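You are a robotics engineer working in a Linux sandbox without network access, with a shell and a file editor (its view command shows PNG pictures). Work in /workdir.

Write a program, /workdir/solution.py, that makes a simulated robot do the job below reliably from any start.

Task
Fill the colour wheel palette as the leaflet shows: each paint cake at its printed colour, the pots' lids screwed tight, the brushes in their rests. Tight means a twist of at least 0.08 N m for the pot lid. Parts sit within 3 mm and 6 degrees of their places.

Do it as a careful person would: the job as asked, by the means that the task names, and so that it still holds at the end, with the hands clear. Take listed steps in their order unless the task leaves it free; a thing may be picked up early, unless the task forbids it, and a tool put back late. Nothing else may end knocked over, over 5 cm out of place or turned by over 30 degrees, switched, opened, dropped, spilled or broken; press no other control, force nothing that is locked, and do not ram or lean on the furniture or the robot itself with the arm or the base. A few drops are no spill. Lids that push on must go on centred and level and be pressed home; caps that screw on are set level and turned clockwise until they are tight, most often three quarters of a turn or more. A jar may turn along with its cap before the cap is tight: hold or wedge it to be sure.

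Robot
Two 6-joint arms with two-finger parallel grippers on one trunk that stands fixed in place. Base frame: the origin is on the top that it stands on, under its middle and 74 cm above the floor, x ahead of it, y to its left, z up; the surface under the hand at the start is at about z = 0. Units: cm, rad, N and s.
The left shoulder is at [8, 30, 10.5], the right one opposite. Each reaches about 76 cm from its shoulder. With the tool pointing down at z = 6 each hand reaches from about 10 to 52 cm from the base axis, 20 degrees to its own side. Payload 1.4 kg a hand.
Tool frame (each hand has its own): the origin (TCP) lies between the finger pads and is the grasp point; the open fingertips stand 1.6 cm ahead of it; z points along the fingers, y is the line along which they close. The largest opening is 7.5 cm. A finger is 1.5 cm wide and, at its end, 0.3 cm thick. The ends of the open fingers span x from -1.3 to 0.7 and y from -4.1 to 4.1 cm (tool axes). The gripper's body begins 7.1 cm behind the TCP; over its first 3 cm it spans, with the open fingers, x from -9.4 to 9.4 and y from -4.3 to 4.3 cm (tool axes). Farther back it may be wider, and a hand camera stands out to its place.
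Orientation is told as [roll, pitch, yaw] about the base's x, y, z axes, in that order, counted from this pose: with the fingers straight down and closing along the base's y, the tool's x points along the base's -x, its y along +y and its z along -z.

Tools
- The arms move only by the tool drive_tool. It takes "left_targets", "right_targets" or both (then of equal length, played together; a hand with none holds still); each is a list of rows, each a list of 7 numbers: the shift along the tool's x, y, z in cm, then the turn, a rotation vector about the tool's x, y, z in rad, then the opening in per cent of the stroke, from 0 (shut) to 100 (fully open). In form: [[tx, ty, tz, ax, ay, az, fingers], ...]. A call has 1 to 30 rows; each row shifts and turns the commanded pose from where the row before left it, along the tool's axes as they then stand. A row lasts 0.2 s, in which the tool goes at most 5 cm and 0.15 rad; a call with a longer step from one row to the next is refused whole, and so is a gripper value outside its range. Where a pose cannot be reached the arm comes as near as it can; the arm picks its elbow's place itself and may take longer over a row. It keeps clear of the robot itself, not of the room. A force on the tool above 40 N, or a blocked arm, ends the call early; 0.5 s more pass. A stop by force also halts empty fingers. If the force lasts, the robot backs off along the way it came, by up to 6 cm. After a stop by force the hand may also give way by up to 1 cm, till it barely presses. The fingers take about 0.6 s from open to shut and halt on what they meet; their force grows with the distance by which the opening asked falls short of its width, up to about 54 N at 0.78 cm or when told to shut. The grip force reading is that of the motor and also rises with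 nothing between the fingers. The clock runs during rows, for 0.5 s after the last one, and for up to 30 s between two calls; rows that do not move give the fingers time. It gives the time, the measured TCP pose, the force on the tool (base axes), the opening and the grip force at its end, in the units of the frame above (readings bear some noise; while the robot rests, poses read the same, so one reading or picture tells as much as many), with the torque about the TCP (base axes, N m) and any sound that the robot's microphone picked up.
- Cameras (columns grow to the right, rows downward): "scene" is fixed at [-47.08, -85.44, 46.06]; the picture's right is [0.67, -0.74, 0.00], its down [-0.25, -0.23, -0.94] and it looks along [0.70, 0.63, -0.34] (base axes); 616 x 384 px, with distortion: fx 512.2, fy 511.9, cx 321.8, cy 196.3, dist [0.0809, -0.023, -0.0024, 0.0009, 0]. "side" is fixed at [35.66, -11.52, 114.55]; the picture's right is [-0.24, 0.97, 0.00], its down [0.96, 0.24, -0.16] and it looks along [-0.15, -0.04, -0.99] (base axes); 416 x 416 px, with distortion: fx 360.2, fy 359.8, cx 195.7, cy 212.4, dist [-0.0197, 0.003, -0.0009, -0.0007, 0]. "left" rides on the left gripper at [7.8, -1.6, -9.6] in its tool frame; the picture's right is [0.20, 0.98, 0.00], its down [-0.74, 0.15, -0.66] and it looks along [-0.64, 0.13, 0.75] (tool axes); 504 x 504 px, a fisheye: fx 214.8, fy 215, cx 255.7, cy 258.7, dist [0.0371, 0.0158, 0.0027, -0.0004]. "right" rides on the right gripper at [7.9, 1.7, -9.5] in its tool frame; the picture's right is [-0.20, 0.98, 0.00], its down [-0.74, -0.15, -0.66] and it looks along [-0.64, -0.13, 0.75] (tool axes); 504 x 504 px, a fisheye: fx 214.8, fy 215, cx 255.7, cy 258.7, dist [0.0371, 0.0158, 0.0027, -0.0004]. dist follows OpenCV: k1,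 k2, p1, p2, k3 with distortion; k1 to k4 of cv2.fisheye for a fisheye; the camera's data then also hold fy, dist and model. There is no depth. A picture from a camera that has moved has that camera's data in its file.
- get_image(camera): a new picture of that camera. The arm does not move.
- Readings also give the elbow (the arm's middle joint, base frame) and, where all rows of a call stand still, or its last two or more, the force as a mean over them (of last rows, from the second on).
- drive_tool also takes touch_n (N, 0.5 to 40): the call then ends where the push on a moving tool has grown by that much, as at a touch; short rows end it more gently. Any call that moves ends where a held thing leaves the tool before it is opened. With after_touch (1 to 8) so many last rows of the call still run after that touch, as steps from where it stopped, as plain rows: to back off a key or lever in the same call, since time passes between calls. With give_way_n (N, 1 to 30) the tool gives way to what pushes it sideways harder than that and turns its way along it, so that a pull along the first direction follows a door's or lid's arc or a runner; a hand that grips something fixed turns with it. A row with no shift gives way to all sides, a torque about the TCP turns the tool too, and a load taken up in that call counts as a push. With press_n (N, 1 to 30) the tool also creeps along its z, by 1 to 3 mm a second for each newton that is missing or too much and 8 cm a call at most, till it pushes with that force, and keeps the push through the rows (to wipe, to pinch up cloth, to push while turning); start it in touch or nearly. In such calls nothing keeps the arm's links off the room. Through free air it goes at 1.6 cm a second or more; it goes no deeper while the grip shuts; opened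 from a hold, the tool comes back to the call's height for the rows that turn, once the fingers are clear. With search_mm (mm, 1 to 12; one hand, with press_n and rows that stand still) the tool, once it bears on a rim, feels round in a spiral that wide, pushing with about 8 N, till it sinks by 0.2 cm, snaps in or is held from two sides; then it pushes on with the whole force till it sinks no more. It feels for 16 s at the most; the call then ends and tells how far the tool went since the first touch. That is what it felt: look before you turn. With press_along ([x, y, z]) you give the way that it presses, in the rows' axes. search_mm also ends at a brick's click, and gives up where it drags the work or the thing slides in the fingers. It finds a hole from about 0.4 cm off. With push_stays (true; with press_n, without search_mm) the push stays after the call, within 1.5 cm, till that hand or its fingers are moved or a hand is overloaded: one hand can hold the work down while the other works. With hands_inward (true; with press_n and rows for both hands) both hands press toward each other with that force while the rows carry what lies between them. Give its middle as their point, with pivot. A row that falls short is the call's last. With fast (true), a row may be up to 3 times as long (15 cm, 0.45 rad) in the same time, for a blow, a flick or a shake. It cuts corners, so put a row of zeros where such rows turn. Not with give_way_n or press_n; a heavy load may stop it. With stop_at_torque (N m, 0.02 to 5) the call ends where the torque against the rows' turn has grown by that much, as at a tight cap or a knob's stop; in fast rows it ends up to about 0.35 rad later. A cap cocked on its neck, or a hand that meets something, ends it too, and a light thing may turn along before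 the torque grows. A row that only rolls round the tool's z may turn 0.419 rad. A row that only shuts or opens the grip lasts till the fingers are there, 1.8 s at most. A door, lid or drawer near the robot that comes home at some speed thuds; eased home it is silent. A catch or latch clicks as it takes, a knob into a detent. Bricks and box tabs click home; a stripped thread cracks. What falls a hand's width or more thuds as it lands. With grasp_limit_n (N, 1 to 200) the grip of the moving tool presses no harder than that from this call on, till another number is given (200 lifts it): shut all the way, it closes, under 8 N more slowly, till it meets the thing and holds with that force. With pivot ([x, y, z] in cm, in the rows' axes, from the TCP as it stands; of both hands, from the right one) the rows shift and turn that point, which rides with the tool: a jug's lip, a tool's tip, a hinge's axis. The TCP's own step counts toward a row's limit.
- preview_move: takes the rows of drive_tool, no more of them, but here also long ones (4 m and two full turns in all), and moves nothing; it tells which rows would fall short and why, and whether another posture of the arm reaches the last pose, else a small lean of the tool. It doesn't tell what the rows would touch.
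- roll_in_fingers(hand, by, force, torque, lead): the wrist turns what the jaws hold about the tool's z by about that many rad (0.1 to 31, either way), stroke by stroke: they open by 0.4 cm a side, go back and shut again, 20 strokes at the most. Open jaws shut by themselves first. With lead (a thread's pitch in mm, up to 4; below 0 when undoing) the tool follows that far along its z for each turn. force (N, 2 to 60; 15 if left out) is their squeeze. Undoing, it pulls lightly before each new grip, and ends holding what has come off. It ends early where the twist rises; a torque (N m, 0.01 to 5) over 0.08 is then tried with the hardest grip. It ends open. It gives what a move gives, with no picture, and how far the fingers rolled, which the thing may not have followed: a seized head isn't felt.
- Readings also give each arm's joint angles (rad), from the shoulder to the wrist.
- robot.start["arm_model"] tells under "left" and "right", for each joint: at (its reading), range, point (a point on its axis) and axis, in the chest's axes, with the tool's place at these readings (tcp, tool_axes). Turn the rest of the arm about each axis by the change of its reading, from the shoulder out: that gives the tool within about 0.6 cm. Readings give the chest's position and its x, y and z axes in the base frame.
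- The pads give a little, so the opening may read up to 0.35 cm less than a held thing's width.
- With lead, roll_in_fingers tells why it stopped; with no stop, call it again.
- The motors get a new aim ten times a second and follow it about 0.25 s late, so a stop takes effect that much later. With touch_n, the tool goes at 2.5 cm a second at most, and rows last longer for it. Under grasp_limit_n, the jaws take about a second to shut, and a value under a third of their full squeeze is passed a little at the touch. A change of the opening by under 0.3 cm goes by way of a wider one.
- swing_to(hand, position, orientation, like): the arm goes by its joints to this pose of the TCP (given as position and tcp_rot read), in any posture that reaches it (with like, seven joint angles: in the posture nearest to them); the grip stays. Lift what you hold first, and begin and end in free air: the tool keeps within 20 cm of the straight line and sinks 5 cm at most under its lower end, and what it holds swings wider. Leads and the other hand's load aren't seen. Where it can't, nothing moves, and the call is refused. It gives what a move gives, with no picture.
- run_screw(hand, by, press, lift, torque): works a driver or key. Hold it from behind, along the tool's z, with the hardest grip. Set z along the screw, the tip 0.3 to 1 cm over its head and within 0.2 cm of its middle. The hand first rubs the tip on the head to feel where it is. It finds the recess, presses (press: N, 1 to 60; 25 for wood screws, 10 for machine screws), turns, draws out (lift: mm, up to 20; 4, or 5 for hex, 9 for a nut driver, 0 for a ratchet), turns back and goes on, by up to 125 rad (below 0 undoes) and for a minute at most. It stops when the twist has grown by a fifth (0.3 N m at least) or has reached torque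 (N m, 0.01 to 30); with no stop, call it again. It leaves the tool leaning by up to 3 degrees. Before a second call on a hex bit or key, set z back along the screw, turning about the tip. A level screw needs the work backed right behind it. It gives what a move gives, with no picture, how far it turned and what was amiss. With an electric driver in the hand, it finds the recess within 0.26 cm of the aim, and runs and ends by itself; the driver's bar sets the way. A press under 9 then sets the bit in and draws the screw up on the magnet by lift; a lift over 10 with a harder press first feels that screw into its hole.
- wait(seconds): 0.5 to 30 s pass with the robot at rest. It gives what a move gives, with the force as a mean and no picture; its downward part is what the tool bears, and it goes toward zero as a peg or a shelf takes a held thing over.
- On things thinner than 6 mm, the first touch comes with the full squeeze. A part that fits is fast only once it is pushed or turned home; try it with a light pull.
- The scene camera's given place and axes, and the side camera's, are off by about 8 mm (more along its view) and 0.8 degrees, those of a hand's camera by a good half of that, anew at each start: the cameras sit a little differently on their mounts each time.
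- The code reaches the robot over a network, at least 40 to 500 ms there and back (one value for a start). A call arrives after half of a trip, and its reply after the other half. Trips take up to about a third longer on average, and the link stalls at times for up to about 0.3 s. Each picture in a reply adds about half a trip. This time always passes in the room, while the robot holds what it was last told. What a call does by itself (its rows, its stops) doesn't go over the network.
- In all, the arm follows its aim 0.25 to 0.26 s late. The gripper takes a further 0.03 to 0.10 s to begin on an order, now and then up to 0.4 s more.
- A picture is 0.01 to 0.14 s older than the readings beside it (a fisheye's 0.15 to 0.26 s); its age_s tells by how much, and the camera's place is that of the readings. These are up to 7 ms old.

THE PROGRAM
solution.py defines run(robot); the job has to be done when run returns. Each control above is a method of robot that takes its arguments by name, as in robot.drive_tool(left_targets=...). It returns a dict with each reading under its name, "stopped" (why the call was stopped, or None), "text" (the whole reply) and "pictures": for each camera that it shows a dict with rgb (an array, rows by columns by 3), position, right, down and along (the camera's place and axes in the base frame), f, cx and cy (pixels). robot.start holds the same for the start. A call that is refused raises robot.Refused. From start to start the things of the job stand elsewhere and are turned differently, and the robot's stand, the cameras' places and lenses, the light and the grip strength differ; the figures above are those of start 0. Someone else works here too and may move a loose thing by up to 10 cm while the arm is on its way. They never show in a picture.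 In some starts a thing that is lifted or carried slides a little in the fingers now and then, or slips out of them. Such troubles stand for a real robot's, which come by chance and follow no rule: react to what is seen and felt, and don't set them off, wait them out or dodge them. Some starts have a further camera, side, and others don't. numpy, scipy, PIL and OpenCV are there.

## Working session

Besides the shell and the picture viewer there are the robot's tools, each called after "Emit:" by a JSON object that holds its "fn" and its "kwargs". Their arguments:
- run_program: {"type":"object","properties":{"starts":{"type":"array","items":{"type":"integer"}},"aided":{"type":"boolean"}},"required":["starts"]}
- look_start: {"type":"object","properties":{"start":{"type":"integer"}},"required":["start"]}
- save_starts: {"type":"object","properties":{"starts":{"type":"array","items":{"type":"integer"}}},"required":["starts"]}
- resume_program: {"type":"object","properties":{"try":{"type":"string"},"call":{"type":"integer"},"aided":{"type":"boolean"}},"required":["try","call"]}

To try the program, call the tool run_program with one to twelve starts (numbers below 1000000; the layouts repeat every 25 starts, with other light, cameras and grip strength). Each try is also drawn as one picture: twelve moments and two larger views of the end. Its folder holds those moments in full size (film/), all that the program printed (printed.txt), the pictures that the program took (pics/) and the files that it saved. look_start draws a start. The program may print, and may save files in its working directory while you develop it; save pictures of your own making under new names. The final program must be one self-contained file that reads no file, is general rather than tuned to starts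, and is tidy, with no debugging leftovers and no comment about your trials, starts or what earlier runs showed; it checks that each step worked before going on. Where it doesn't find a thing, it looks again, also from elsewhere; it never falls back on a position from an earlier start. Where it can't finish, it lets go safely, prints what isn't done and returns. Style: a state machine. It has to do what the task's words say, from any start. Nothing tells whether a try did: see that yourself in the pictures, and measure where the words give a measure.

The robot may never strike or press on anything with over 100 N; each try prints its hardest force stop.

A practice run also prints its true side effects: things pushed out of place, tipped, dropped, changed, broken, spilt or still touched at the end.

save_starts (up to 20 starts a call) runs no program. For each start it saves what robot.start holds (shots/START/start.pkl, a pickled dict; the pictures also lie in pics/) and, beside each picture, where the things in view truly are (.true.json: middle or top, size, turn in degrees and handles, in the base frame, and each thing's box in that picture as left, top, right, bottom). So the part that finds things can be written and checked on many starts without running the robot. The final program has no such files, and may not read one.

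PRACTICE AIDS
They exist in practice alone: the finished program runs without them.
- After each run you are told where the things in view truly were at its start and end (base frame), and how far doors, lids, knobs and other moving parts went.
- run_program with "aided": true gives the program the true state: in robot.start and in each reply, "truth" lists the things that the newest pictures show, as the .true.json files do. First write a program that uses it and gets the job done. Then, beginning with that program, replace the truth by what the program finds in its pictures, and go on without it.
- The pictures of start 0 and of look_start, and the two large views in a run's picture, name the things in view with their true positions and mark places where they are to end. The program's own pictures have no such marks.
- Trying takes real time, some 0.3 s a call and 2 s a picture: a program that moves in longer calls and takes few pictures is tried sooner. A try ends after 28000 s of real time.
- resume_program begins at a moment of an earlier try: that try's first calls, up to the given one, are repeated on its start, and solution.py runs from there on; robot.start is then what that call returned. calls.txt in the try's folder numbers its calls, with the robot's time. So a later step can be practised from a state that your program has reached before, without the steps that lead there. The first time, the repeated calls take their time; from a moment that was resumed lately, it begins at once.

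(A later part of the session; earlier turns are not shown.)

Emit:
{"fn": "run_program", "kwargs": {"starts": [177,186,195,193,180,184,178,182,188,199,196,189], "aided": true}}

```text
start 177: the program ran to its end; ended at 1359 s after 874 calls; force stops 0; side effects: none; picture: runs/020_start177/film.png
truly, at the start (base frame, cm): colour wheel palette middle [34.4, -18.4, 1.3], turned -43.0 degrees; yellow paint cake middle [19.6, 10.8, 0.9], turned -26.0 degrees; orange paint cake middle [15.9, -4.0, 0.9], turned -48.0 degrees; red paint cake middle [43.6, -42.9, 0.9], turned 143.0 degrees; pink paint cake middle [2.5, 16.5, 0.9], turned -139.0 degrees; purple paint cake middle [-10.8, 1.7, 0.9], turned 10.0 degrees; blue paint cake middle [6.9, -7.0, 0.9], turned 42.0 degrees; teal paint cake middle [39.0, -48.5, 0.9], turned -141.0 degrees; green paint cake middle [49.8, -59.4, 0.9], turned -120.0 degrees; white paint cake middle [19.8, 1.5, 0.9], turned -49.0 degrees; black paint cake middle [10.1, 14.5, 0.9], turned 28.0 degrees; brown paint cake middle [8.8, 2.9, 0.9], turned -63.0 degrees; grey paint cake middle [10.4, -12.6, 0.9], turned 164.0 degrees; mixing dish middle [-2.7, -14.8, 1.0], turned 177.0 degrees; water pot middle [50.7, -37.1, 2.5], turned -10.0 degrees; water pot middle [53.1, -47.9, 2.5], turned -59.0 degrees
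truly, at the end (base frame, cm): colour wheel palette middle [34.4, -18.4, 1.3], turned -43.0 degrees; yellow paint cake middle [37.1, -8.2, 2.1], turned -96.0 degrees; orange paint cake middle [39.3, -13.1, 2.1], turned -110.0 degrees; red paint cake middle [37.4, -18.2, 2.1], turned -160.0 degrees; pink paint cake middle [32.4, -20.6, 2.1], turned 150.0 degrees; purple paint cake middle [27.4, -18.7, 2.1], turned 96.0 degrees; blue paint cake middle [24.9, -13.7, 2.1], turned 109.0 degrees; teal paint cake middle [26.9, -8.5, 2.1], turned -61.0 degrees; green paint cake middle [31.9, -6.2, 2.1], turned -66.0 degrees; white paint cake middle [31.6, -1.0, 2.1], turned -120.0 degrees; black paint cake middle [44.6, -12.9, 2.1], turned -90.0 degrees; brown paint cake middle [32.7, -25.9, 2.1], turned -104.0 degrees; grey paint cake middle [19.8, -13.9, 2.1], turned -159.0 degrees; mixing dish middle [32.2, -13.4, 2.2], turned 37.0 degrees; water pot middle [49.8, -19.0, 3.7], turned 46.0 degrees; water pot middle [44.6, -24.8, 3.7], turned 46.0 degrees
sponge: no hand can take it to its place
sponge: it is no longer where it was seen
sponge: it is no longer where it was seen
sponge: it is no longer where it was seen
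sponge: it is no longer where it was seen
sponge: it is no longer where it was seen
sponge: it is no longer where it was seen
sponge: no hand can take it to its place
brush: it is no longer in its place
brush: it is no longer in its place
brush: it is no longer in its place
brush: it is no longer in its place
not done: sponge
real 2656 cpu 214 calls 874 pics 188

start 186: the program ran to its end; ended at 1099 s after 736 calls; force stops 0; side effects: none; picture: runs/020_start186/film.png
truly, at the start (base frame, cm): colour wheel palette middle [37.3, -9.8, 1.3], turned -45.0 degrees; yellow paint cake middle [20.1, 7.9, 0.9], turned -33.0 degrees; orange paint cake middle [18.6, 1.3, 0.9], turned 125.0 degrees; red paint cake middle [28.2, -28.3, 0.9], turned -64.0 degrees; pink paint cake middle [12.4, 20.7, 0.9], turned -19.0 degrees; purple paint cake middle [-0.2, 11.5, 0.9], turned 13.0 degrees; blue paint cake middle [9.5, -10.2, 0.9], turned -37.0 degrees; teal paint cake middle [55.0, -38.6, 0.9], turned -144.0 degrees; green paint cake middle [36.1, -53.1, 0.9], turned -102.0 degrees; white paint cake middle [26.1, 16.6, 0.9], turned -131.0 degrees; black paint cake middle [28.7, 30.7, 0.9], turned -133.0 degrees; brown paint cake middle [13.7, 11.9, 0.9], turned 176.0 degrees; grey paint cake middle [13.8, -15.0, 0.9], turned -39.0 degrees; mixing dish middle [-1.6, -14.5, 1.0], turned 124.0 degrees; water pot middle [49.0, -31.9, 2.5], turned -57.0 degrees; water pot middle [61.6, -34.8, 2.5], turned -23.0 degrees
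truly, at the end (base frame, cm): colour wheel palette middle [37.3, -9.8, 1.3], turned -45.0 degrees; yellow paint cake middle [40.4, 0.4, 2.1], turned -98.0 degrees; orange paint cake middle [42.5, -4.7, 2.1], turned 76.0 degrees; red paint cake middle [40.3, -9.8, 2.1], turned -15.0 degrees; pink paint cake middle [35.2, -11.9, 2.1], turned 52.0 degrees; purple paint cake middle [30.2, -9.7, 2.1], turned -5.0 degrees; blue paint cake middle [28.1, -4.6, 2.1], turned -31.0 degrees; teal paint cake middle [30.2, 0.5, 2.1], turned -99.0 degrees; green paint cake middle [35.3, 2.5, 2.1], turned -47.0 degrees; white paint cake middle [35.4, 7.8, 2.1], turned -125.0 degrees; black paint cake middle [47.8, -4.8, 2.1], turned 160.0 degrees; brown paint cake middle [35.3, -17.0, 2.1], turned 143.0 degrees; grey paint cake middle [22.9, -4.6, 2.1], turned -3.0 degrees; mixing dish middle [35.3, -4.7, 2.2], turned 95.0 degrees; water pot middle [52.7, -11.1, 3.7], turned -46.0 degrees; water pot middle [47.1, -16.6, 3.7], turned 43.0 degrees
orange: it is no longer where it was seen
the palette is filled
real 2176 cpu 119 calls 736 pics 147

start 195: the program ran to its end; ended at 1460 s after 938 calls; force stops 1, the hardest at 40 N; side effects: none; picture: runs/020_start195/film.png
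truly, at the start (base frame, cm): colour wheel palette middle [31.3, -14.5, 1.3], turned 87.0 degrees; yellow paint cake middle [35.4, 17.8, 0.9], turned -34.0 degrees; orange paint cake middle [16.6, 8.6, 0.9], turned -111.0 degrees; red paint cake middle [18.4, -37.0, 0.9], turned 13.0 degrees; pink paint cake middle [34.3, 26.4, 0.9], turned -91.0 degrees; purple paint cake middle [24.2, 30.2, 0.9], turned -97.0 degrees; blue paint cake middle [13.1, 16.4, 0.9], turned -99.0 degrees; teal paint cake middle [19.3, -45.2, 0.9], turned -140.0 degrees; green paint cake middle [10.5, -47.1, 0.9], turned -47.0 degrees; white paint cake middle [30.3, 10.4, 0.9], turned 46.0 degrees; black paint cake middle [22.7, 23.1, 0.9], turned 120.0 degrees; brown paint cake middle [29.2, 17.6, 0.9], turned -83.0 degrees; grey paint cake middle [22.6, 14.6, 0.9], turned -99.0 degrees; mixing dish middle [44.3, 27.1, 1.0], turned 15.0 degrees; water pot middle [26.8, -36.8, 2.5], turned -74.0 degrees; water pot middle [29.3, -53.0, 2.5], turned 127.0 degrees
truly, at the end (base frame, cm): colour wheel palette middle [31.3, -14.5, 1.3], turned 87.0 degrees; yellow paint cake middle [21.6, -19.1, 2.1], turned -90.0 degrees; orange paint cake middle [24.0, -14.1, 2.1], turned -165.0 degrees; red paint cake middle [29.2, -12.2, 2.1], turned 90.0 degrees; pink paint cake middle [34.1, -14.6, 2.1], turned -135.0 degrees; purple paint cake middle [36.1, -19.7, 2.1], turned 158.0 degrees; blue paint cake middle [33.8, -24.7, 2.1], turned -64.0 degrees; teal paint cake middle [28.6, -26.7, 2.1], turned -21.0 degrees; green paint cake middle [23.6, -24.2, 2.1], turned 51.0 degrees; white paint cake middle [19.7, -27.9, 2.1], turned 66.0 degrees; black paint cake middle [20.4, -10.2, 2.1],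 turned 40.0 degrees; brown paint cake middle [38.1, -11.1, 2.1], turned -137.0 degrees; grey paint cake middle [37.2, -28.6, 2.1], turned -116.0 degrees; mixing dish middle [28.8, -19.4, 2.2], turned -49.0 degrees; water pot middle [29.7, -2.7, 3.7], turned -3.0 degrees; water pot middle [21.9, -2.3, 3.7], turned 176.0 degrees
brush: it is no longer in its place
brush: it is no longer in its place
brush: it is no longer in its place
brush: it is no longer in its place
brush: it does not sit in its place
brush: it does not sit in its place
brush: it is no longer in its place
brush: it is no longer in its place
the palette is filled
real 2874 cpu 149 calls 938 pics 198

start 193: the program ran to its end; ended at 965 s after 580 calls; force stops 0; side effects: none; picture: runs/020_start193/film.png
truly, at the start (base frame, cm): colour wheel palette middle [34.9, -8.6, 1.3], turned -89.0 degrees; yellow paint cake middle [41.9, 17.9, 0.9], turned -70.0 degrees; orange paint cake middle [16.4, 3.0, 0.9], turned -76.0 degrees; red paint cake middle [11.7, -17.8, 0.9], turned -84.0 degrees; pink paint cake middle [36.0, 35.3, 0.9], turned -122.0 degrees; purple paint cake middle [22.9, 24.0, 0.9], turned 78.0 degrees; blue paint cake middle [14.4, 21.7, 0.9], turned -104.0 degrees; teal paint cake middle [16.8, -30.0, 0.9], turned 168.0 degrees; green paint cake middle [14.6, -47.3, 0.9], turned 60.0 degrees; white paint cake middle [35.6, 14.0, 0.9], turned -74.0 degrees; black paint cake middle [50.6, 23.2, 0.9], turned -128.0 degrees; brown paint cake middle [29.4, 22.6, 0.9], turned -57.0 degrees; grey paint cake middle [27.8, 14.6, 0.9], turned -31.0 degrees; mixing dish middle [46.0, 30.5, 1.0], turned -87.0 degrees; water pot middle [29.9, -32.6, 2.5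], turned -66.0 degrees; water pot middle [30.0, -40.1, 2.5], turned -99.0 degrees
truly, at the end (base frame, cm): colour wheel palette middle [34.9, -8.6, 1.3], turned -89.0 degrees; yellow paint cake middle [44.2, -3.5, 2.1], turned -105.0 degrees; orange paint cake middle [42.2, -8.7, 2.1], turned -80.0 degrees; red paint cake middle [37.1, -10.8, 2.1], turned -151.0 degrees; pink paint cake middle [32.0, -8.8, 2.1], turned 178.0 degrees; purple paint cake middle [29.9, -3.7, 2.1], turned 10.0 degrees; blue paint cake middle [31.9, 1.5, 2.1], turned 119.0 degrees; teal paint cake middle [37.0, 3.5, 2.1], turned 11.0 degrees; green paint cake middle [42.0, 1.5, 2.1], turned 167.0 degrees; white paint cake middle [45.7, 5.3, 2.1], turned -102.0 degrees; black paint cake middle [46.0, -12.3, 2.1], turned -166.0 degrees; brown paint cake middle [28.4, -12.5, 2.1], turned -85.0 degrees; grey paint cake middle [28.2, 5.1, 2.1], turned 1.0 degrees; mixing dish middle [37.1, -3.6, 2.2], turned -145.0 degrees; water pot middle [45.1, -20.3, 3.7], turned -1.0 degrees; water pot middle [37.3, -20.4, 3.7], turned -89.0 degrees
the palette is filled
real 1864 cpu 84 calls 580 pics 117

start 180: the program ran to its end; ended at 1232 s after 662 calls; force stops 0; side effects: none; picture: runs/020_start180/film.png
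truly, at the start (base frame, cm): colour wheel palette middle [35.3, -11.1, 1.3], turned -91.0 degrees; yellow paint cake middle [37.6, 22.4, 0.9], turned 87.0 degrees; orange paint cake middle [28.1, 15.9, 0.9], turned -103.0 degrees; red paint cake middle [14.2, -22.6, 0.9], turned -74.0 degrees; pink paint cake middle [42.3, 40.0, 0.9], turned 112.0 degrees; purple paint cake middle [13.1, 21.8, 0.9], turned -130.0 degrees; blue paint cake middle [14.1, 12.5, 0.9], turned -71.0 degrees; teal paint cake middle [21.8, -43.9, 0.9], turned 86.0 degrees; green paint cake middle [11.7, -48.7, 0.9], turned 68.0 degrees; white paint cake middle [37.6, 10.5, 0.9], turned -56.0 degrees; black paint cake middle [43.2, 30.7, 0.9], turned -99.0 degrees; brown paint cake middle [20.2, 25.0, 0.9], turned -72.0 degrees; grey paint cake middle [15.5, 3.0, 0.9], turned -108.0 degrees; mixing dish middle [48.7, 16.8, 1.0], turned -96.0 degrees; water pot middle [29.9, -33.4, 2.5], turned -52.0 degrees; water pot middle [29.2, -46.5, 2.5], turned 115.0 degrees
truly, at the end (base frame, cm): colour wheel palette middle [35.3, -11.1, 1.3], turned -91.0 degrees; yellow paint cake middle [44.7, -6.3, 2.1], turned 32.0 degrees; orange paint cake middle [42.5, -11.3, 2.1], turned -121.0 degrees; red paint cake middle [37.4, -13.4, 2.1], turned -113.0 degrees; pink paint cake middle [32.4, -11.1, 2.1], turned 46.0 degrees; purple paint cake middle [30.3, -6.1, 2.1], turned 88.0 degrees; blue paint cake middle [32.5, -0.9, 2.1], turned -121.0 degrees; teal paint cake middle [37.6, 1.1, 2.1], turned 144.0 degrees; green paint cake middle [42.7, -1.2, 2.1], turned 64.0 degrees; white paint cake middle [46.5, 2.4, 2.1], turned -86.0 degrees; black paint cake middle [46.3, -15.2, 2.1], turned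 -152.0 degrees; brown paint cake middle [28.6, -14.8, 2.1], turned -34.0 degrees; grey paint cake middle [28.8, 2.8, 2.1], turned -48.0 degrees; mixing dish middle [37.5, -6.2, 2.2], turned -135.0 degrees; water pot middle [37.3, -23.0, 3.7], turned -2.0 degrees; water pot middle [45.1, -23.1, 3.7], turned -92.0 degrees
the palette is filled
real 2287 cpu 115 calls 662 pics 138

start 184: the program ran to its end; ended at 1437 s after 756 calls; force stops 0; side effects: none; picture: runs/020_start184/film.png
truly, at the start (base frame, cm): colour wheel palette middle [30.5, -17.9, 1.3], turned -86.0 degrees; yellow paint cake middle [39.9, 10.4, 0.9], turned -74.0 degrees; orange paint cake middle [32.5, 5.7, 0.9], turned 170.0 degrees; red paint cake middle [24.8, -39.8, 0.9], turned -86.0 degrees; pink paint cake middle [37.8, 27.9, 0.9], turned -27.0 degrees; purple paint cake middle [23.2, 18.5, 0.9], turned -94.0 degrees; blue paint cake middle [14.3, 9.3, 0.9], turned 126.0 degrees; teal paint cake middle [15.3, -45.4, 0.9], turned -76.0 degrees; green paint cake middle [24.7, -56.5, 0.9], turned 46.0 degrees; white paint cake middle [39.0, 4.1, 0.9], turned 46.0 degrees; black paint cake middle [47.6, 8.7, 0.9], turned -27.0 degrees; brown paint cake middle [22.9, 11.5, 0.9], turned -72.0 degrees; grey paint cake middle [11.2, -0.3, 0.9], turned -72.0 degrees; mixing dish middle [59.0, 13.3, 1.0], turned 97.0 degrees; water pot middle [31.0, -42.8, 2.5], turned -171.0 degrees; water pot middle [22.8, -48.6, 2.5], turned -53.0 degrees
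truly, at the end (base frame, cm): colour wheel palette middle [30.5, -17.9, 1.3], turned -86.0 degrees; yellow paint cake middle [39.4, -12.2, 2.1], turned -124.0 degrees; orange paint cake middle [37.8, -17.5, 2.1], turned -172.0 degrees; red paint cake middle [32.8, -20.0, 2.1], turned -4.0 degrees; pink paint cake middle [27.5, -18.1, 2.1], turned -73.0 degrees; purple paint cake middle [25.1, -13.2, 2.1], turned -140.0 degrees; blue paint cake middle [26.8, -8.1, 2.1], turned 59.0 degrees; teal paint cake middle [31.7, -5.5, 2.1], turned 27.0 degrees; green paint cake middle [37.0, -7.2, 2.1], turned 82.0 degrees; white paint cake middle [40.3, -3.3, 2.1], turned 15.0 degrees; black paint cake middle [41.7, -20.8, 2.1], turned -53.0 degrees; brown paint cake middle [24.1, -22.1, 2.1], turned -153.0 degrees; grey paint cake middle [22.8, -4.6, 2.1], turned -69.0 degrees; mixing dish middle [32.3, -12.7, 2.2], turned 60.0 degrees; water pot middle [33.6, -29.5, 3.7], turned -177.0 degrees; water pot middle [41.3, -28.9, 3.7], turned 93.0 degrees
brush: it is no longer in its place
brush: it is no longer in its place
the palette is filled
real 2587 cpu 146 calls 756 pics 162

start 178: the program ran to its end; ended at 958 s after 644 calls; force stops 0; side effects: none; picture: runs/020_start178/film.png
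truly, at the start (base frame, cm): colour wheel palette middle [34.0, -23.0, 1.3], turned -90.0 degrees; yellow paint cake middle [47.5, 7.7, 0.9], turned -55.0 degrees; orange paint cake middle [27.7, 0.3, 0.9], turned 29.0 degrees; red paint cake middle [12.3, -40.7, 0.9], turned -58.0 degrees; pink paint cake middle [16.0, 18.3, 0.9], turned -9.0 degrees; purple paint cake middle [10.0, 1.0, 0.9], turned 67.0 degrees; blue paint cake middle [19.8, -0.5, 0.9], turned -150.0 degrees; teal paint cake middle [16.2, -48.9, 0.9], turned -60.0 degrees; green paint cake middle [19.3, -57.5, 0.9], turned 149.0 degrees; white paint cake middle [35.4, 1.5, 0.9], turned 175.0 degrees; black paint cake middle [32.9, 12.7, 0.9], turned -116.0 degrees; brown paint cake middle [25.3, 10.8, 0.9], turned -107.0 degrees; grey paint cake middle [7.6, -7.5, 0.9], turned 23.0 degrees; mixing dish middle [42.7, -1.2, 1.0], turned 94.0 degrees; water pot middle [31.3, -49.8, 2.5], turned 46.0 degrees; water pot middle [40.7, -55.9, 2.5], turned -77.0 degrees
truly, at the end (base frame, cm): colour wheel palette middle [34.0, -23.0, 1.3], turned -90.0 degrees; yellow paint cake middle [43.4, -17.9, 2.1], turned -96.0 degrees; orange paint cake middle [41.3, -23.2, 2.1], turned 7.0 degrees; red paint cake middle [36.2, -25.2, 2.1], turned -42.0 degrees; pink paint cake middle [31.1, -23.1, 2.1], turned 24.0 degrees; purple paint cake middle [29.0, -18.0, 2.1], turned 129.0 degrees; blue paint cake middle [31.1, -12.9, 2.1], turned 159.0 degrees; teal paint cake middle [36.2, -10.7, 2.1], turned 22.0 degrees; green paint cake middle [41.2, -12.9, 2.1], turned -173.0 degrees; white paint cake middle [45.0, -9.2, 2.1], turned 98.0 degrees; black paint cake middle [45.0, -26.8, 2.1], turned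 -165.0 degrees; brown paint cake middle [27.3, -26.8, 2.1], turned -165.0 degrees; grey paint cake middle [27.4, -9.2, 2.1], turned 64.0 degrees; mixing dish middle [36.2, -18.0, 2.2], turned 64.0 degrees; water pot middle [44.0, -34.8, 3.7], turned -179.0 degrees; water pot middle [36.1, -34.8, 3.7], turned 0.0 degrees
brush: it is no longer in its place
brush: it is no longer in its place
the palette is filled
real 1944 cpu 93 calls 644 pics 132

start 182: the program ran to its end; ended at 917 s after 620 calls; force stops 0; side effects: none; picture: runs/020_start182/film.png
truly, at the start (base frame, cm): colour wheel palette middle [34.0, -18.0, 1.3], turned -90.0 degrees; yellow paint cake middle [39.9, 9.5, 0.9], turned 146.0 degrees; orange paint cake middle [31.1, 3.6, 0.9], turned -58.0 degrees; red paint cake middle [18.5, -42.0, 0.9], turned -99.0 degrees; pink paint cake middle [27.9, 22.1, 0.9], turned -93.0 degrees; purple paint cake middle [5.7, 11.7, 0.9], turned -169.0 degrees; blue paint cake middle [9.1, 4.9, 0.9], turned -67.0 degrees; teal paint cake middle [7.7, -47.4, 0.9], turned 37.0 degrees; green paint cake middle [22.4, -48.6, 0.9], turned 0.0 degrees; white paint cake middle [40.0, 3.2, 0.9], turned -104.0 degrees; black paint cake middle [43.1, 21.6, 0.9], turned -71.0 degrees; brown paint cake middle [18.4, 7.0, 0.9], turned -96.0 degrees; grey paint cake middle [28.6, 10.6, 0.9], turned 144.0 degrees; mixing dish middle [52.2, 11.1, 1.0], turned 47.0 degrees; water pot middle [29.3, -43.2, 2.5], turned 6.0 degrees; water pot middle [36.1, -50.2, 2.5], turned -95.0 degrees
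truly, at the end (base frame, cm): colour wheel palette middle [34.0, -18.0, 1.3], turned -90.0 degrees; yellow paint cake middle [43.4, -13.1, 2.1], turned 92.0 degrees; orange paint cake middle [41.2, -18.1, 2.1], turned -100.0 degrees; red paint cake middle [36.2, -20.2, 2.1], turned -1.0 degrees; pink paint cake middle [31.0, -18.1, 2.1], turned -131.0 degrees; purple paint cake middle [29.0, -13.0, 2.1], turned -159.0 degrees; blue paint cake middle [31.0, -7.9, 2.1], turned 42.0 degrees; teal paint cake middle [36.2, -5.8, 2.1], turned 154.0 degrees; green paint cake middle [41.3, -7.9, 2.1], turned 32.0 degrees; white paint cake middle [45.0, -4.3, 2.1], turned -166.0 degrees; black paint cake middle [45.0, -21.8, 2.1], turned -105.0 degrees; brown paint cake middle [27.3, -21.8, 2.1], turned -148.0 degrees; grey paint cake middle [27.4, -4.3, 2.1], turned 171.0 degrees; mixing dish middle [36.2, -13.0, 2.2], turned 1.0 degrees; water pot middle [44.0, -29.8, 3.7], turned 89.0 degrees; water pot middle [36.2, -29.8, 3.7], turned -92.0 degrees
the palette is filled
real 1832 cpu 87 calls 620 pics 121

start 188: the program ran to its end; ended at 999 s after 644 calls; force stops 0; side effects: none; picture: runs/020_start188/film.png
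truly, at the start (base frame, cm): colour wheel palette middle [34.0, -18.0, 1.3], turned -90.0 degrees; yellow paint cake middle [35.4, 11.8, 0.9], turned -97.0 degrees; orange paint cake middle [28.6, 3.3, 0.9], turned -85.0 degrees; red paint cake middle [15.9, -40.1, 0.9], turned 12.0 degrees; pink paint cake middle [22.1, 15.5, 0.9], turned 128.0 degrees; purple paint cake middle [15.6, 9.9, 0.9], turned 122.0 degrees; blue paint cake middle [22.5, 8.0, 0.9], turned 138.0 degrees; teal paint cake middle [18.5, -46.7, 0.9], turned -123.0 degrees; green paint cake middle [28.6, -60.8, 0.9], turned 15.0 degrees; white paint cake middle [38.3, 4.5, 0.9], turned -50.0 degrees; black paint cake middle [40.5, 20.9, 0.9], turned -91.0 degrees; brown paint cake middle [29.7, 15.3, 0.9], turned -104.0 degrees; grey paint cake middle [13.0, -6.6, 0.9], turned 177.0 degrees; mixing dish middle [42.8, 12.9, 1.0], turned 49.0 degrees; water pot middle [31.3, -43.5, 2.5], turned -97.0 degrees; water pot middle [33.3, -50.6, 2.5], turned -97.0 degrees
truly, at the end (base frame, cm): colour wheel palette middle [34.0, -18.0, 1.3], turned -90.0 degrees; yellow paint cake middle [43.4, -13.1, 2.1], turned -149.0 degrees; orange paint cake middle [41.3, -18.1, 2.1], turned -88.0 degrees; red paint cake middle [36.3, -20.2, 2.1], turned 8.0 degrees; pink paint cake middle [31.2, -18.1, 2.1], turned 76.0 degrees; purple paint cake middle [29.0, -13.0, 2.1], turned 69.0 degrees; blue paint cake middle [31.1, -8.0, 2.1], turned 87.0 degrees; teal paint cake middle [36.1, -5.9, 2.1], turned -45.0 degrees; green paint cake middle [41.3, -8.0, 2.1], turned 48.0 degrees; white paint cake middle [45.0, -4.2, 2.1], turned -123.0 degrees; black paint cake middle [45.0, -21.9, 2.1], turned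 -135.0 degrees; brown paint cake middle [27.4, -21.8, 2.1], turned -163.0 degrees; grey paint cake middle [27.4, -4.3, 2.1], turned 135.0 degrees; mixing dish middle [36.2, -13.0, 2.2], turned 4.0 degrees; water pot middle [36.2, -29.8, 3.7], turned -91.0 degrees; water pot middle [44.1, -29.9, 3.7], turned 90.0 degrees
brush: it is no longer in its place
brush: it is no longer in its place
the palette is filled
real 1982 cpu 94 calls 644 pics 135

start 199: the program ran to its end; ended at 997 s after 651 calls; force stops 0; side effects: none; picture: runs/020_start199/film.png
truly, at the start (base frame, cm): colour wheel palette middle [34.0, -18.0, 1.3], turned -90.0 degrees; yellow paint cake middle [36.8, 16.9, 0.9], turned -27.0 degrees; orange paint cake middle [28.2, 4.8, 0.9], turned -89.0 degrees; red paint cake middle [15.9, -46.5, 0.9], turned 136.0 degrees; pink paint cake middle [28.0, 24.5, 0.9], turned -19.0 degrees; purple paint cake middle [17.0, 9.2, 0.9], turned 97.0 degrees; blue paint cake middle [14.4, 1.3, 0.9], turned -119.0 degrees; teal paint cake middle [17.4, -39.8, 0.9], turned -90.0 degrees; green paint cake middle [24.9, -55.0, 0.9], turned 126.0 degrees; white paint cake middle [34.8, 10.1, 0.9], turned -26.0 degrees; black paint cake middle [50.5, 13.2, 0.9], turned 123.0 degrees; brown paint cake middle [35.2, 3.8, 0.9], turned -112.0 degrees; grey paint cake middle [22.3, 2.9, 0.9], turned -72.0 degrees; mixing dish middle [44.1, 4.3, 1.0], turned 32.0 degrees; water pot middle [26.5, -41.4, 2.5], turned 17.0 degrees; water pot middle [32.2, -58.3, 2.5], turned 39.0 degrees
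truly, at the end (base frame, cm): colour wheel palette middle [34.0, -18.0, 1.3], turned -90.0 degrees; yellow paint cake middle [43.4, -13.1, 2.1], turned -65.0 degrees; orange paint cake middle [41.2, -18.1, 2.1], turned -110.0 degrees; red paint cake middle [36.2, -20.2, 2.1], turned -79.0 degrees; pink paint cake middle [31.1, -18.1, 2.1], turned -88.0 degrees; purple paint cake middle [28.9, -13.0, 2.1], turned 46.0 degrees; blue paint cake middle [31.1, -7.9, 2.1], turned 173.0 degrees; teal paint cake middle [36.2, -5.9, 2.1], turned -31.0 degrees; green paint cake middle [41.2, -7.9, 2.1], turned 145.0 degrees; white paint cake middle [45.0, -4.3, 2.1], turned -92.0 degrees; black paint cake middle [45.0, -21.9, 2.1], turned 94.0 degrees; brown paint cake middle [27.3, -21.8, 2.1], turned -160.0 degrees; grey paint cake middle [27.3, -4.2, 2.1], turned -125.0 degrees; mixing dish middle [36.2, -12.9, 2.2], turned 15.0 degrees; water pot middle [36.2, -29.8, 3.7], turned 89.0 degrees; water pot middle [44.0, -29.8, 3.7], turned 178.0 degrees
the palette is filled
real 1957 cpu 111 calls 651 pics 136

start 196: the program ran to its end; ended at 970 s after 658 calls; force stops 0; side effects: none; picture: runs/020_start196/film.png
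truly, at the start (base frame, cm): colour wheel palette middle [29.0, -23.0, 1.3], turned -90.0 degrees; yellow paint cake middle [29.8, 10.7, 0.9], turned -63.0 degrees; orange paint cake middle [22.8, -0.2, 0.9], turned 50.0 degrees; red paint cake middle [16.3, -49.2, 0.9], turned 98.0 degrees; pink paint cake middle [19.3, 20.6, 0.9], turned -153.0 degrees; purple paint cake middle [15.6, 14.1, 0.9], turned 23.0 degrees; blue paint cake middle [16.4, 7.1, 0.9], turned -96.0 degrees; teal paint cake middle [9.1, -41.8, 0.9], turned 79.0 degrees; green paint cake middle [12.5, -56.3, 0.9], turned -126.0 degrees; white paint cake middle [30.1, 1.5, 0.9], turned 82.0 degrees; black paint cake middle [29.3, 20.2, 0.9], turned 126.0 degrees; brown paint cake middle [23.7, 7.0, 0.9], turned -74.0 degrees; grey paint cake middle [11.7, -1.9, 0.9], turned -43.0 degrees; mixing dish middle [43.8, 7.9, 1.0], turned 118.0 degrees; water pot middle [24.1, -44.3, 2.5], turned 164.0 degrees; water pot middle [24.6, -63.4, 2.5], turned -95.0 degrees
truly, at the end (base frame, cm): colour wheel palette middle [29.0, -23.0, 1.3], turned -90.0 degrees; yellow paint cake middle [38.4, -18.1, 2.1], turned -116.0 degrees; orange paint cake middle [36.3, -23.1, 2.1], turned -2.0 degrees; red paint cake middle [31.1, -25.2, 2.1], turned -147.0 degrees; pink paint cake middle [26.0, -23.1, 2.1], turned 114.0 degrees; purple paint cake middle [24.0, -18.1, 2.1], turned -42.0 degrees; blue paint cake middle [26.1, -12.9, 2.1], turned -155.0 degrees; teal paint cake middle [31.2, -10.7, 2.1], turned 127.0 degrees; green paint cake middle [36.3, -12.9, 2.1], turned -75.0 degrees; white paint cake middle [39.9, -9.2, 2.1], turned 10.0 degrees; black paint cake middle [40.0, -26.9, 2.1], turned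 50.0 degrees; brown paint cake middle [22.4, -26.8, 2.1], turned -72.0 degrees; grey paint cake middle [22.4, -9.2, 2.1], turned -65.0 degrees; mixing dish middle [31.2, -18.0, 2.2], turned 84.0 degrees; water pot middle [39.0, -34.8, 3.7], turned -91.0 degrees; water pot middle [31.2, -34.8, 3.7], turned -1.0 degrees
teal: the right arm fell short: out of reach
brush: it is no longer in its place
brush: it is no longer in its place
the palette is filled
real 1973 cpu 90 calls 658 pics 141

start 189: the program ran to its end; ended at 942 s after 636 calls; force stops 0; side effects: none; picture: runs/020_start189/film.png
truly, at the start (base frame, cm): colour wheel palette middle [34.0, -8.0, 1.3], turned -90.0 degrees; yellow paint cake middle [41.6, 19.1, 0.9], turned -57.0 degrees; orange paint cake middle [25.9, 13.9, 0.9], turned -34.0 degrees; red paint cake middle [11.2, -19.2, 0.9], turned -119.0 degrees; pink paint cake middle [40.3, 25.7, 0.9], turned -155.0 degrees; purple paint cake middle [14.6, 26.2, 0.9], turned -102.0 degrees; blue paint cake middle [20.8, 24.6, 0.9], turned -120.0 degrees; teal paint cake middle [15.8, -41.6, 0.9], turned -126.0 degrees; green paint cake middle [22.9, -51.2, 0.9], turned -32.0 degrees; white paint cake middle [35.0, 18.6, 0.9], turned -82.0 degrees; black paint cake middle [45.8, 33.2, 0.9], turned -99.0 degrees; brown paint cake middle [26.7, 21.0, 0.9], turned -91.0 degrees; grey paint cake middle [16.1, 13.7, 0.9], turned 174.0 degrees; mixing dish middle [4.4, 14.8, 1.0], turned -173.0 degrees; water pot middle [25.3, -32.1, 2.5], turned -23.0 degrees; water pot middle [27.4, -39.2, 2.5], turned -86.0 degrees
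truly, at the end (base frame, cm): colour wheel palette middle [34.0, -8.0, 1.3], turned -90.0 degrees; yellow paint cake middle [43.4, -3.0, 2.1], turned -93.0 degrees; orange paint cake middle [41.2, -8.1, 2.1], turned -64.0 degrees; red paint cake middle [36.2, -10.2, 2.1], turned -162.0 degrees; pink paint cake middle [31.1, -8.0, 2.1], turned 165.0 degrees; purple paint cake middle [28.9, -3.0, 2.1], turned 160.0 degrees; blue paint cake middle [31.1, 2.1, 2.1], turned -177.0 degrees; teal paint cake middle [36.2, 4.1, 2.1], turned -114.0 degrees; green paint cake middle [41.2, 2.1, 2.1], turned 33.0 degrees; white paint cake middle [44.9, 5.8, 2.1], turned -132.0 degrees; black paint cake middle [45.0, -11.8, 2.1], turned -148.0 degrees; brown paint cake middle [27.4, -11.8, 2.1], turned -70.0 degrees; grey paint cake middle [27.4, 5.8, 2.1], turned 127.0 degrees; mixing dish middle [36.2, -3.0, 2.2], turned 87.0 degrees; water pot middle [36.2, -19.8, 3.7], turned -1.0 degrees; water pot middle [44.0, -19.8, 3.7], turned 89.0 degrees
the palette is filled
real 1923 cpu 101 calls 636 pics 127
```

```bash
cd /workdir; for r in 178 195 193; do echo == $r; awk '/plan brush/{p=1} /plan pot/{p=0} /inspect/{p=1} p' runs/020_start$r/trace.txt | grep -E "plan|centre|release|verdict brush|inspect|palette \[.*\] \[|!!" | awk '/centre/{c=1} /release/{c=0} !/palette/||c' | cut -c1-170 | head -60; done
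```

```text
== 178
328 475    plan brush right final True cost 3.5 pitch 10 [ 52.847 -53.818   1.5  ] 
360 513 centre brush right
361 513    palette [ 0.017 -0.024  0.006 -0.013 -0.002 -0.004] [ 0.008 -0.183 -0.002 -0.015 -0.046  0.012]
361 513 release brush right
364 515    verdict brush 0.93 0.71 1 None
376 539    plan brush right final True cost 4.8 pitch 10 [ 55.948 -52.835   1.5  ] 
395 571 centre brush right
396 571    palette [ 0.082 -0.006 -0.012 -0.011 -0.002 -0.003] [ 0.091 -0.243  0.218 -0.04   0.019 -0.   ]
399 573    palette [-0.029 -0.084 -0.05  -0.014 -0.002  0.001] [ 0.05  -0.188 -0.097 -0.033  0.011 -0.018]
399 573 release brush right
402 576    verdict brush 0.93 0.74 1 None
561 858 inspect None right
574 878    verdict brush 0.00 0.00 4 ('0.00', array([-0.287, -0.099,  0.   ,  0.   ,  0.   ,  0.007]))
574 878    verdict brush 0.00 0.00 3 ('0.00', array([-0.264, -0.099,  0.   ,  0.   ,  0.   ,  0.007]))
574 878    plan brush right final True cost 3.4 pitch 10 [ 23.53  -19.196   2.27 ] tilt 4>0
597 902 centre brush right
598 902    palette [-0.024  0.018  0.061 -0.     0.007 -0.001] [ 0.163 -0.246  0.347 -0.041  0.009 -0.002]
601 904    palette [-0.078 -0.098  0.045 -0.003  0.004  0.006] [-0.036 -0.082  0.105 -0.037  0.001  0.005]
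601 904 release brush right
604 907    verdict brush 0.92 0.61 1 None
604 907    plan brush right final True cost 3.9 pitch 10 [ 21.031 -19.262   2.27 ] tilt 19>4
626 930 centre brush right
627 930    palette [-0.087 -0.042 -0.083 -0.003  0.003  0.003] [ 0.072 -0.046  0.382 -0.001 -0.051  0.001]
627 930 release brush right
630 933    verdict brush 0.87 0.58 1 None
630 933 inspect None right
642 951    verdict brush 0.90 0.69 4 None
642 951    verdict brush 0.86 0.66 3 None
== 195
419 655    plan brush right final True cost 2.2 pitch 10 [ 50.34  -41.142   1.5  ] 
445 694 centre brush right
446 694    palette [-0.054  0.027 -0.057 -0.001 -0.004 -0.003] [-0.017  0.161  0.213  0.011  0.013  0.001]
446 694 release brush right
449 697    verdict brush 0.78 0.55 1 None
474 750    plan brush right final True cost 2.8 pitch 10 [ 53.741 -40.932   1.5  ] 
503 793 centre brush right
504 793    palette [ 0.073  0.085 -0.072 -0.002 -0.004  0.001] [-0.061  0.128  0.351  0.01  -0.001  0.009]
504 793 release brush right
507 796    verdict brush 0.75 0.57 1 None
670 1120 inspect None right
682 1141    verdict brush 0.00 0.00 3 ('0.00', array([-0.329, -0.093,  0.   ,  0.   ,  0.   ,  0.006]))
682 1141    verdict brush 0.00 0.00 3 ('0.00', array([-0.421, -0.077,  0.   ,  0.   ,  0.   ,  0.005]))
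682 1141    plan brush right final True cost 3.4 pitch 10 [ 39.53  -19.813   2.27 ] tilt 14>0
704 1171 centre brush right
705 1171    palette [ 0.01  -0.007 -0.018 -0.004 -0.005  0.001] [-0.028  0.194  0.18   0.025  0.008 -0.011]
705 1171 release brush right
708 1174    verdict brush 0.64 0.56 1 None
708 1174    plan brush right final True cost 3.8 pitch 10 [ 42.001 -20.082   2.27 ] tilt 4>0
731 1198 centre brush right
732 1198    palette [ 0.021  0.033 -0.049 -0.002 -0.003 -0.002] [ 0.007  0.005  0.043  0.018 -0.017  0.011]
732 1198 release brush right
735 1202    verdict brush 0.72 0.57 1 None
735 1202 inspect None right
747 1222    verdict brush 0.00 0.00 3 ('0.00', array([-0.395, -0.079,  0.   ,  0.   ,  0.   ,  0.005]))
747 1222    verdict brush 0.00 0.00 2 ('0.00', array([-0.387, -0.065,  0.   ,  0.   ,  0.   ,  0.004]))
747 1222    plan brush right final True cost 3.4 pitch 10 [ 39.547 -19.787   2.27 ] tilt 14>0
767 1249 centre brush right
768 1249    palette [ 0.02   0.014 -0.044 -0.005 -0.005  0.002] [-0.189  0.106  0.143  0.026  0.05  -0.032]
771 1252    palette [-0.052  0.027 -0.022 -0.003 -0.005 -0.004] [ 0.106  0.013  0.064  0.021 -0.005  0.018]
773 1254    palette [ 0.036 -0.027  0.105 -0.005 -0.003  0.002] [-0.115  0.044  0.095  0.02   0.025 -0.007]
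773 1254 release brush right
776 1257    verdict brush 0.68 0.51 1 None
779 1262    verdict brush 0.00 0.00 2 ('0.00', array([-0.426, -0.089,  0.   ,  0.   ,  0.   , -0.002]))
779 1262    !! Setback('it does not sit in its place') 
780 1264    plan brush right final True cost 4.4 pitch 10 [ 39.837 -19.693   2.27 ] tilt 19>4
803 1293 centre brush right
804 1293    palette [-0.005  0.102 -0.052 -0.005 -0.006 -0.   ] [ 0.     0.218  0.083  0.007  0.038 -0.003]
804 1293 release brush right
807 1296    verdict brush 0.77 0.51 1 None
810 1301    verdict brush 0.00 0.00 2 ('0.00', array([-0.256, -0.133,  0.   ,  0.   ,  0.   , -0.004]))
810 1301    !! Setback('it does not sit in its place') 
811 1303    plan brush right final True cost 4.5 pitch 10 [ 39.921 -19.487   2.27 ] tilt 25>4
839 1337 centre brush right
840 1337    palette [ 0.019  0.071 -0.024 -0.003 -0.008  0.001] [-0.206  0.192 -0.057  0.014  0.077  0.007]
843 1340    palette [-0.052 -0.082  0.064 -0.005 -0.005 -0.002] [-0.016  0.11   0.268  0.029  0.023  0.021]
843 1340 release brush right
846 1343    verdict brush 0.68 0.58 1 None
846 1343    plan brush right final True cost 3.7 pitch 10 [ 42.028 -19.953   2.27 ] tilt 4>0
863 1364 centre brush right
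864 1364    palette [-0.01   0.116 -0.094 -0.001 -0.002 -0.   ] [ 0.037  0.099 -0.206  0.02  -0.016  0.02 ]
864 1364 release brush right
867 1367    verdict brush 0.69 0.55 1 None
867 1367 inspect None right
879 1388    verdict brush 0.00 0.00 3 ('0.00', array([-0.315, -0.085,  0.   ,  0.   ,  0.   ,  0.005]))
879 1388    verdict brush 0.00 0.00 3 ('0.00', array([-0.356, -0.051,  0.   ,  0.   ,  0.   ,  0.004]))
879 1388    plan brush right final True cost 3.4 pitch 10 [ 39.531 -19.758   2.27 ] tilt 14>0
903 1419 centre brush right
904 1419    palette [ 0.034  0.087 -0.054 -0.003 -0.005  0.003] [-0.14   0.124  0.217  0.048  0.095 -0.007]
907 1422    palette [ 0.059 -0.028  0.01  -0.005 -0.006 -0.001] [ 0.177  0.004  0.221  0.064 -0.025  0.008]
== 193
378 603    plan brush right final True cost 3.1 pitch -10 [ 52.252 -40.691   1.5  ] 
395 632 centre brush right
396 632    palette [ 0.061 -0.032 -0.023 -0.012 -0.001 -0.   ] [ 0.095 -0.163 -0.006 -0.03  -0.021 -0.003]
399 635    palette [-0.045  0.001 -0.048 -0.012 -0.002  0.001] [ 0.09  -0.064  0.095 -0.028 -0.021 -0.002]
399 635 release brush right
402 638    verdict brush 0.89 0.60 1 None
402 638    plan brush right final True cost 3.5 pitch -10 [ 55.307 -39.603   1.5  ] 
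418 667 centre brush right
419 667    palette [ 0.067  0.043 -0.045 -0.009  0.002 -0.002] [ 0.075 -0.118  0.143 -0.03  -0.085  0.02 ]
419 667 release brush right
422 670    verdict brush 0.98 0.68 1 None
566 945 inspect None right
578 959    verdict brush 0.95 0.71 2 None
578 959    verdict brush 0.89 0.61 2 None
```

```bash
cd /workdir/dev; cat t60.py | head -30; cat t61.py; grep -n "BRUSH_RESTS\|REST_HEIGHT" ../src/c_models.py; sed -n 28,62p ../src/c_models.py
```

```text
from lib import *
L=pickle.load(open('brush.pkl','rb'))
def mkv(d):
    v=View.__new__(View);v.__dict__.update(d['view']);v.pic=geo.load(v.file);v.rgb=cv2.GaussianBlur(np.asarray(v.pic['rgb'],'f4'),(0,0),.7);return v
def strip(v,P,s=13):
    xs=np.arange(-13,13,1/s);ys=np.arange(-1.6,1.6,1/s);across=unit(np.cross(P[:3,0],v.eye-P[:3,3]))
    pts=carry(P,np.outer(xs,(1,0,0)))+ys[:,None,None]*across
    im=cv2.remap(np.asarray(v.pic['rgb'],'f4'),v.pixels(pts).astype('f4'),None,cv2.INTER_CUBIC);return (255*(np.clip(im,0,255)[...,::-1]/255)**.7).astype('u1').copy()
if __name__=='__main__':
    sel=[d for d in L if eval(sys.argv[1])][:84];ims=[]
    for d in sel:
        v=mkv(d);im=strip(v,d['P']);cv2.putText(im,'%s %d %d %.2f'%(d['run'][-3:],d['id'],d['n'],grain(v.eye,d['P'][:3,3])),(2,10),0,.35,(0,255,255),1);ims.append(im)
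    save(ims,4)
from lib import *
from t60 import strip
def one(d):
    R=Run(d.split('/')[-1]);out=[]
    for j in (14,15):
        c=[]
        for k,dv in enumerate(R.V):
            sn=dv['state']['snap']
            if not sn['parts'][j]['seated'] or dv['state']['name'] not in('inspect','check','align'): continue
            seat=sn['palette']@sn['parts'][j]['seat'];K=R.link(dv['side']);cam=K.tool(dv['joints'])@K.mount
            if in_frame(cam,carry(seat,np.outer([-9,0,9],(1,0,0)))).all():
                c.append((abs(unit(cam[:3,3]-seat[:3,3])@seat[:3,0])+3*grain(cam[:3,3],seat[:3,3]),k))
        m=0
        for _,k in sorted(c):
            v=R.view(k);sc=R.scene(v.snap);seat=sc.palette@sc.parts[j].seat
            if v.shows(carry(seat,np.outer([-9,-8,4,5,6,7,8,9],(1,0,0)))).mean()<.8: continue
            f=follow_palette(v,sc.palette,Solids(sc.seated()))
            if f is None: continue
            v=v.moved(inv(f.place));P=sc.parts[j].seat
            im=strip(v,P,20)[:,60:-60].copy()
            for x in(-9,-4,4,5.2,7.4): u=int(round((x+10)*20));cv2.line(im,(u,0),(u,14),(0,0,255),1);cv2.line(im,(u,50),(u,64),(0,0,255),1)
            cv2.putText(im,'%s %d %d'%(d[-3:],j,v.d['n']),(130,10),0,.4,(0,255,255),1);out.append(im)
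            v.file=v.d['file'];del v.snap,v.d,v.pic,v.rgb;DATA.append(dict(run=d[-12:],n=R.V[k]['n'],state='seated',P=P,view=dict(v.__dict__),id=j));m+=1
            if m==2: break
    return out,DATA[-len(out):] if out else []
DATA=[]
from multiprocessing import Pool
ds=[glob.glob('/workdir/runs/'+r)[0] for r in '017*114 017*117 017*121 019*152 019*156 019*161 019*162 019*165 019*166 019*168 016*103 016*100 016*108 016*102'.split()]
res=Pool(2).map(one,ds,1);save(sum([r[0] for r in res],[]),4);pickle.dump(sum([r[1] for r in res],[]),open('brush2.pkl','wb'))
35:BRUSH_RESTS, REST_HEIGHT = ((-3.5, -10.05), (-3.5, -12.55)), 2.27
59:    for (x, y), end in itertools.product(BRUSH_RESTS, (-4.0, 4.0)):
172:            + [Part("brush", BRUSH, at, REST_HEIGHT) for at in BRUSH_RESTS] + pots
WHEEL_COLOURS = ("red", "orange", "yellow", "green", "teal", "blue", "purple", "pink")
WELLS = {name: WHEEL + 7.2 * np.array([math.cos(k * math.pi / 4), math.sin(k * math.pi / 4)])
         for k, name in enumerate(WHEEL_COLOURS)}
WELLS.update(black=WHEEL + (8.8, 8.8), white=WHEEL + (-8.8, 8.8),
             grey=WHEEL + (-8.8, -8.8), brown=WHEEL + (8.8, -8.8))
POT_SOCKETS = ((11.8, 10.0), (11.8, 2.2))
SPONGE_SOCKET = (11.8, -5.2)
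BRUSH_RESTS, REST_HEIGHT = ((-3.5, -10.05), (-3.5, -12.55)), 2.27


def palette_shape():
    shape = Shape(PALE)
    points, normals = outline(BOARD_HALF[0] - 0.08, BOARD_HALF[1] - 0.08, 0.3, 0.8)
    shape.add(points + (0, 0, BOARD_TOP - 0.08), np.cross(UP, normals), -3 * normals, -normals)
    shape.add(points + (0, 0, 0.08), np.cross(UP, normals), UP, normals)
    shape.top(4.68, 4.68, 4.68, BOARD_TOP, WHEEL, -0.5, 0.6)
    for name, well in WELLS.items():
        shape.rim(1.94, 1.94, 1.94, 0.23, BOARD_TOP + 0.7, well)
        if name in ("black", "brown"):
            shape.top(0.8, 0.8, 0.8, BOARD_TOP, well, -0.5, 0.35)
    shape.rim(2.82, 2.82, 2.82, 0.27, BOARD_TOP + 0.7, WHEEL)
    for socket in POT_SOCKETS:
        shape.rim(2.34, 2.34, 0.05, 0.23, BOARD_TOP + 1.4, socket)
    shape.rim(2.74, 1.85, 0.05, 0.23, BOARD_TOP + 0.8, SPONGE_SOCKET)
    shape.solid(*BOARD_HALF, 0.0, 0.0, BOARD_TOP)
    for well in WELLS.values():
        shape.solid(2.17, 2.17, 2.17, BOARD_TOP, BOARD_TOP + 0.7, flat(*well))
    shape.solid(3.1, 3.1, 3.1, BOARD_TOP, BOARD_TOP + 0.7, flat(*WHEEL))
    for socket in POT_SOCKETS:
        shape.solid(2.6, 2.6, 0.0, BOARD_TOP, BOARD_TOP + 1.4, flat(*socket))
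    shape.solid(3.0, 2.1, 0.0, BOARD_TOP, BOARD_TOP + 0.8, flat(*SPONGE_SOCKET))
    for (x, y), end in itertools.product(BRUSH_RESTS, (-4.0, 4.0)):
        shape.solid(0.3, 0.95, 0.0, BOARD_TOP, BOARD_TOP + 1.2, flat(x + end, y))
    return shape
```

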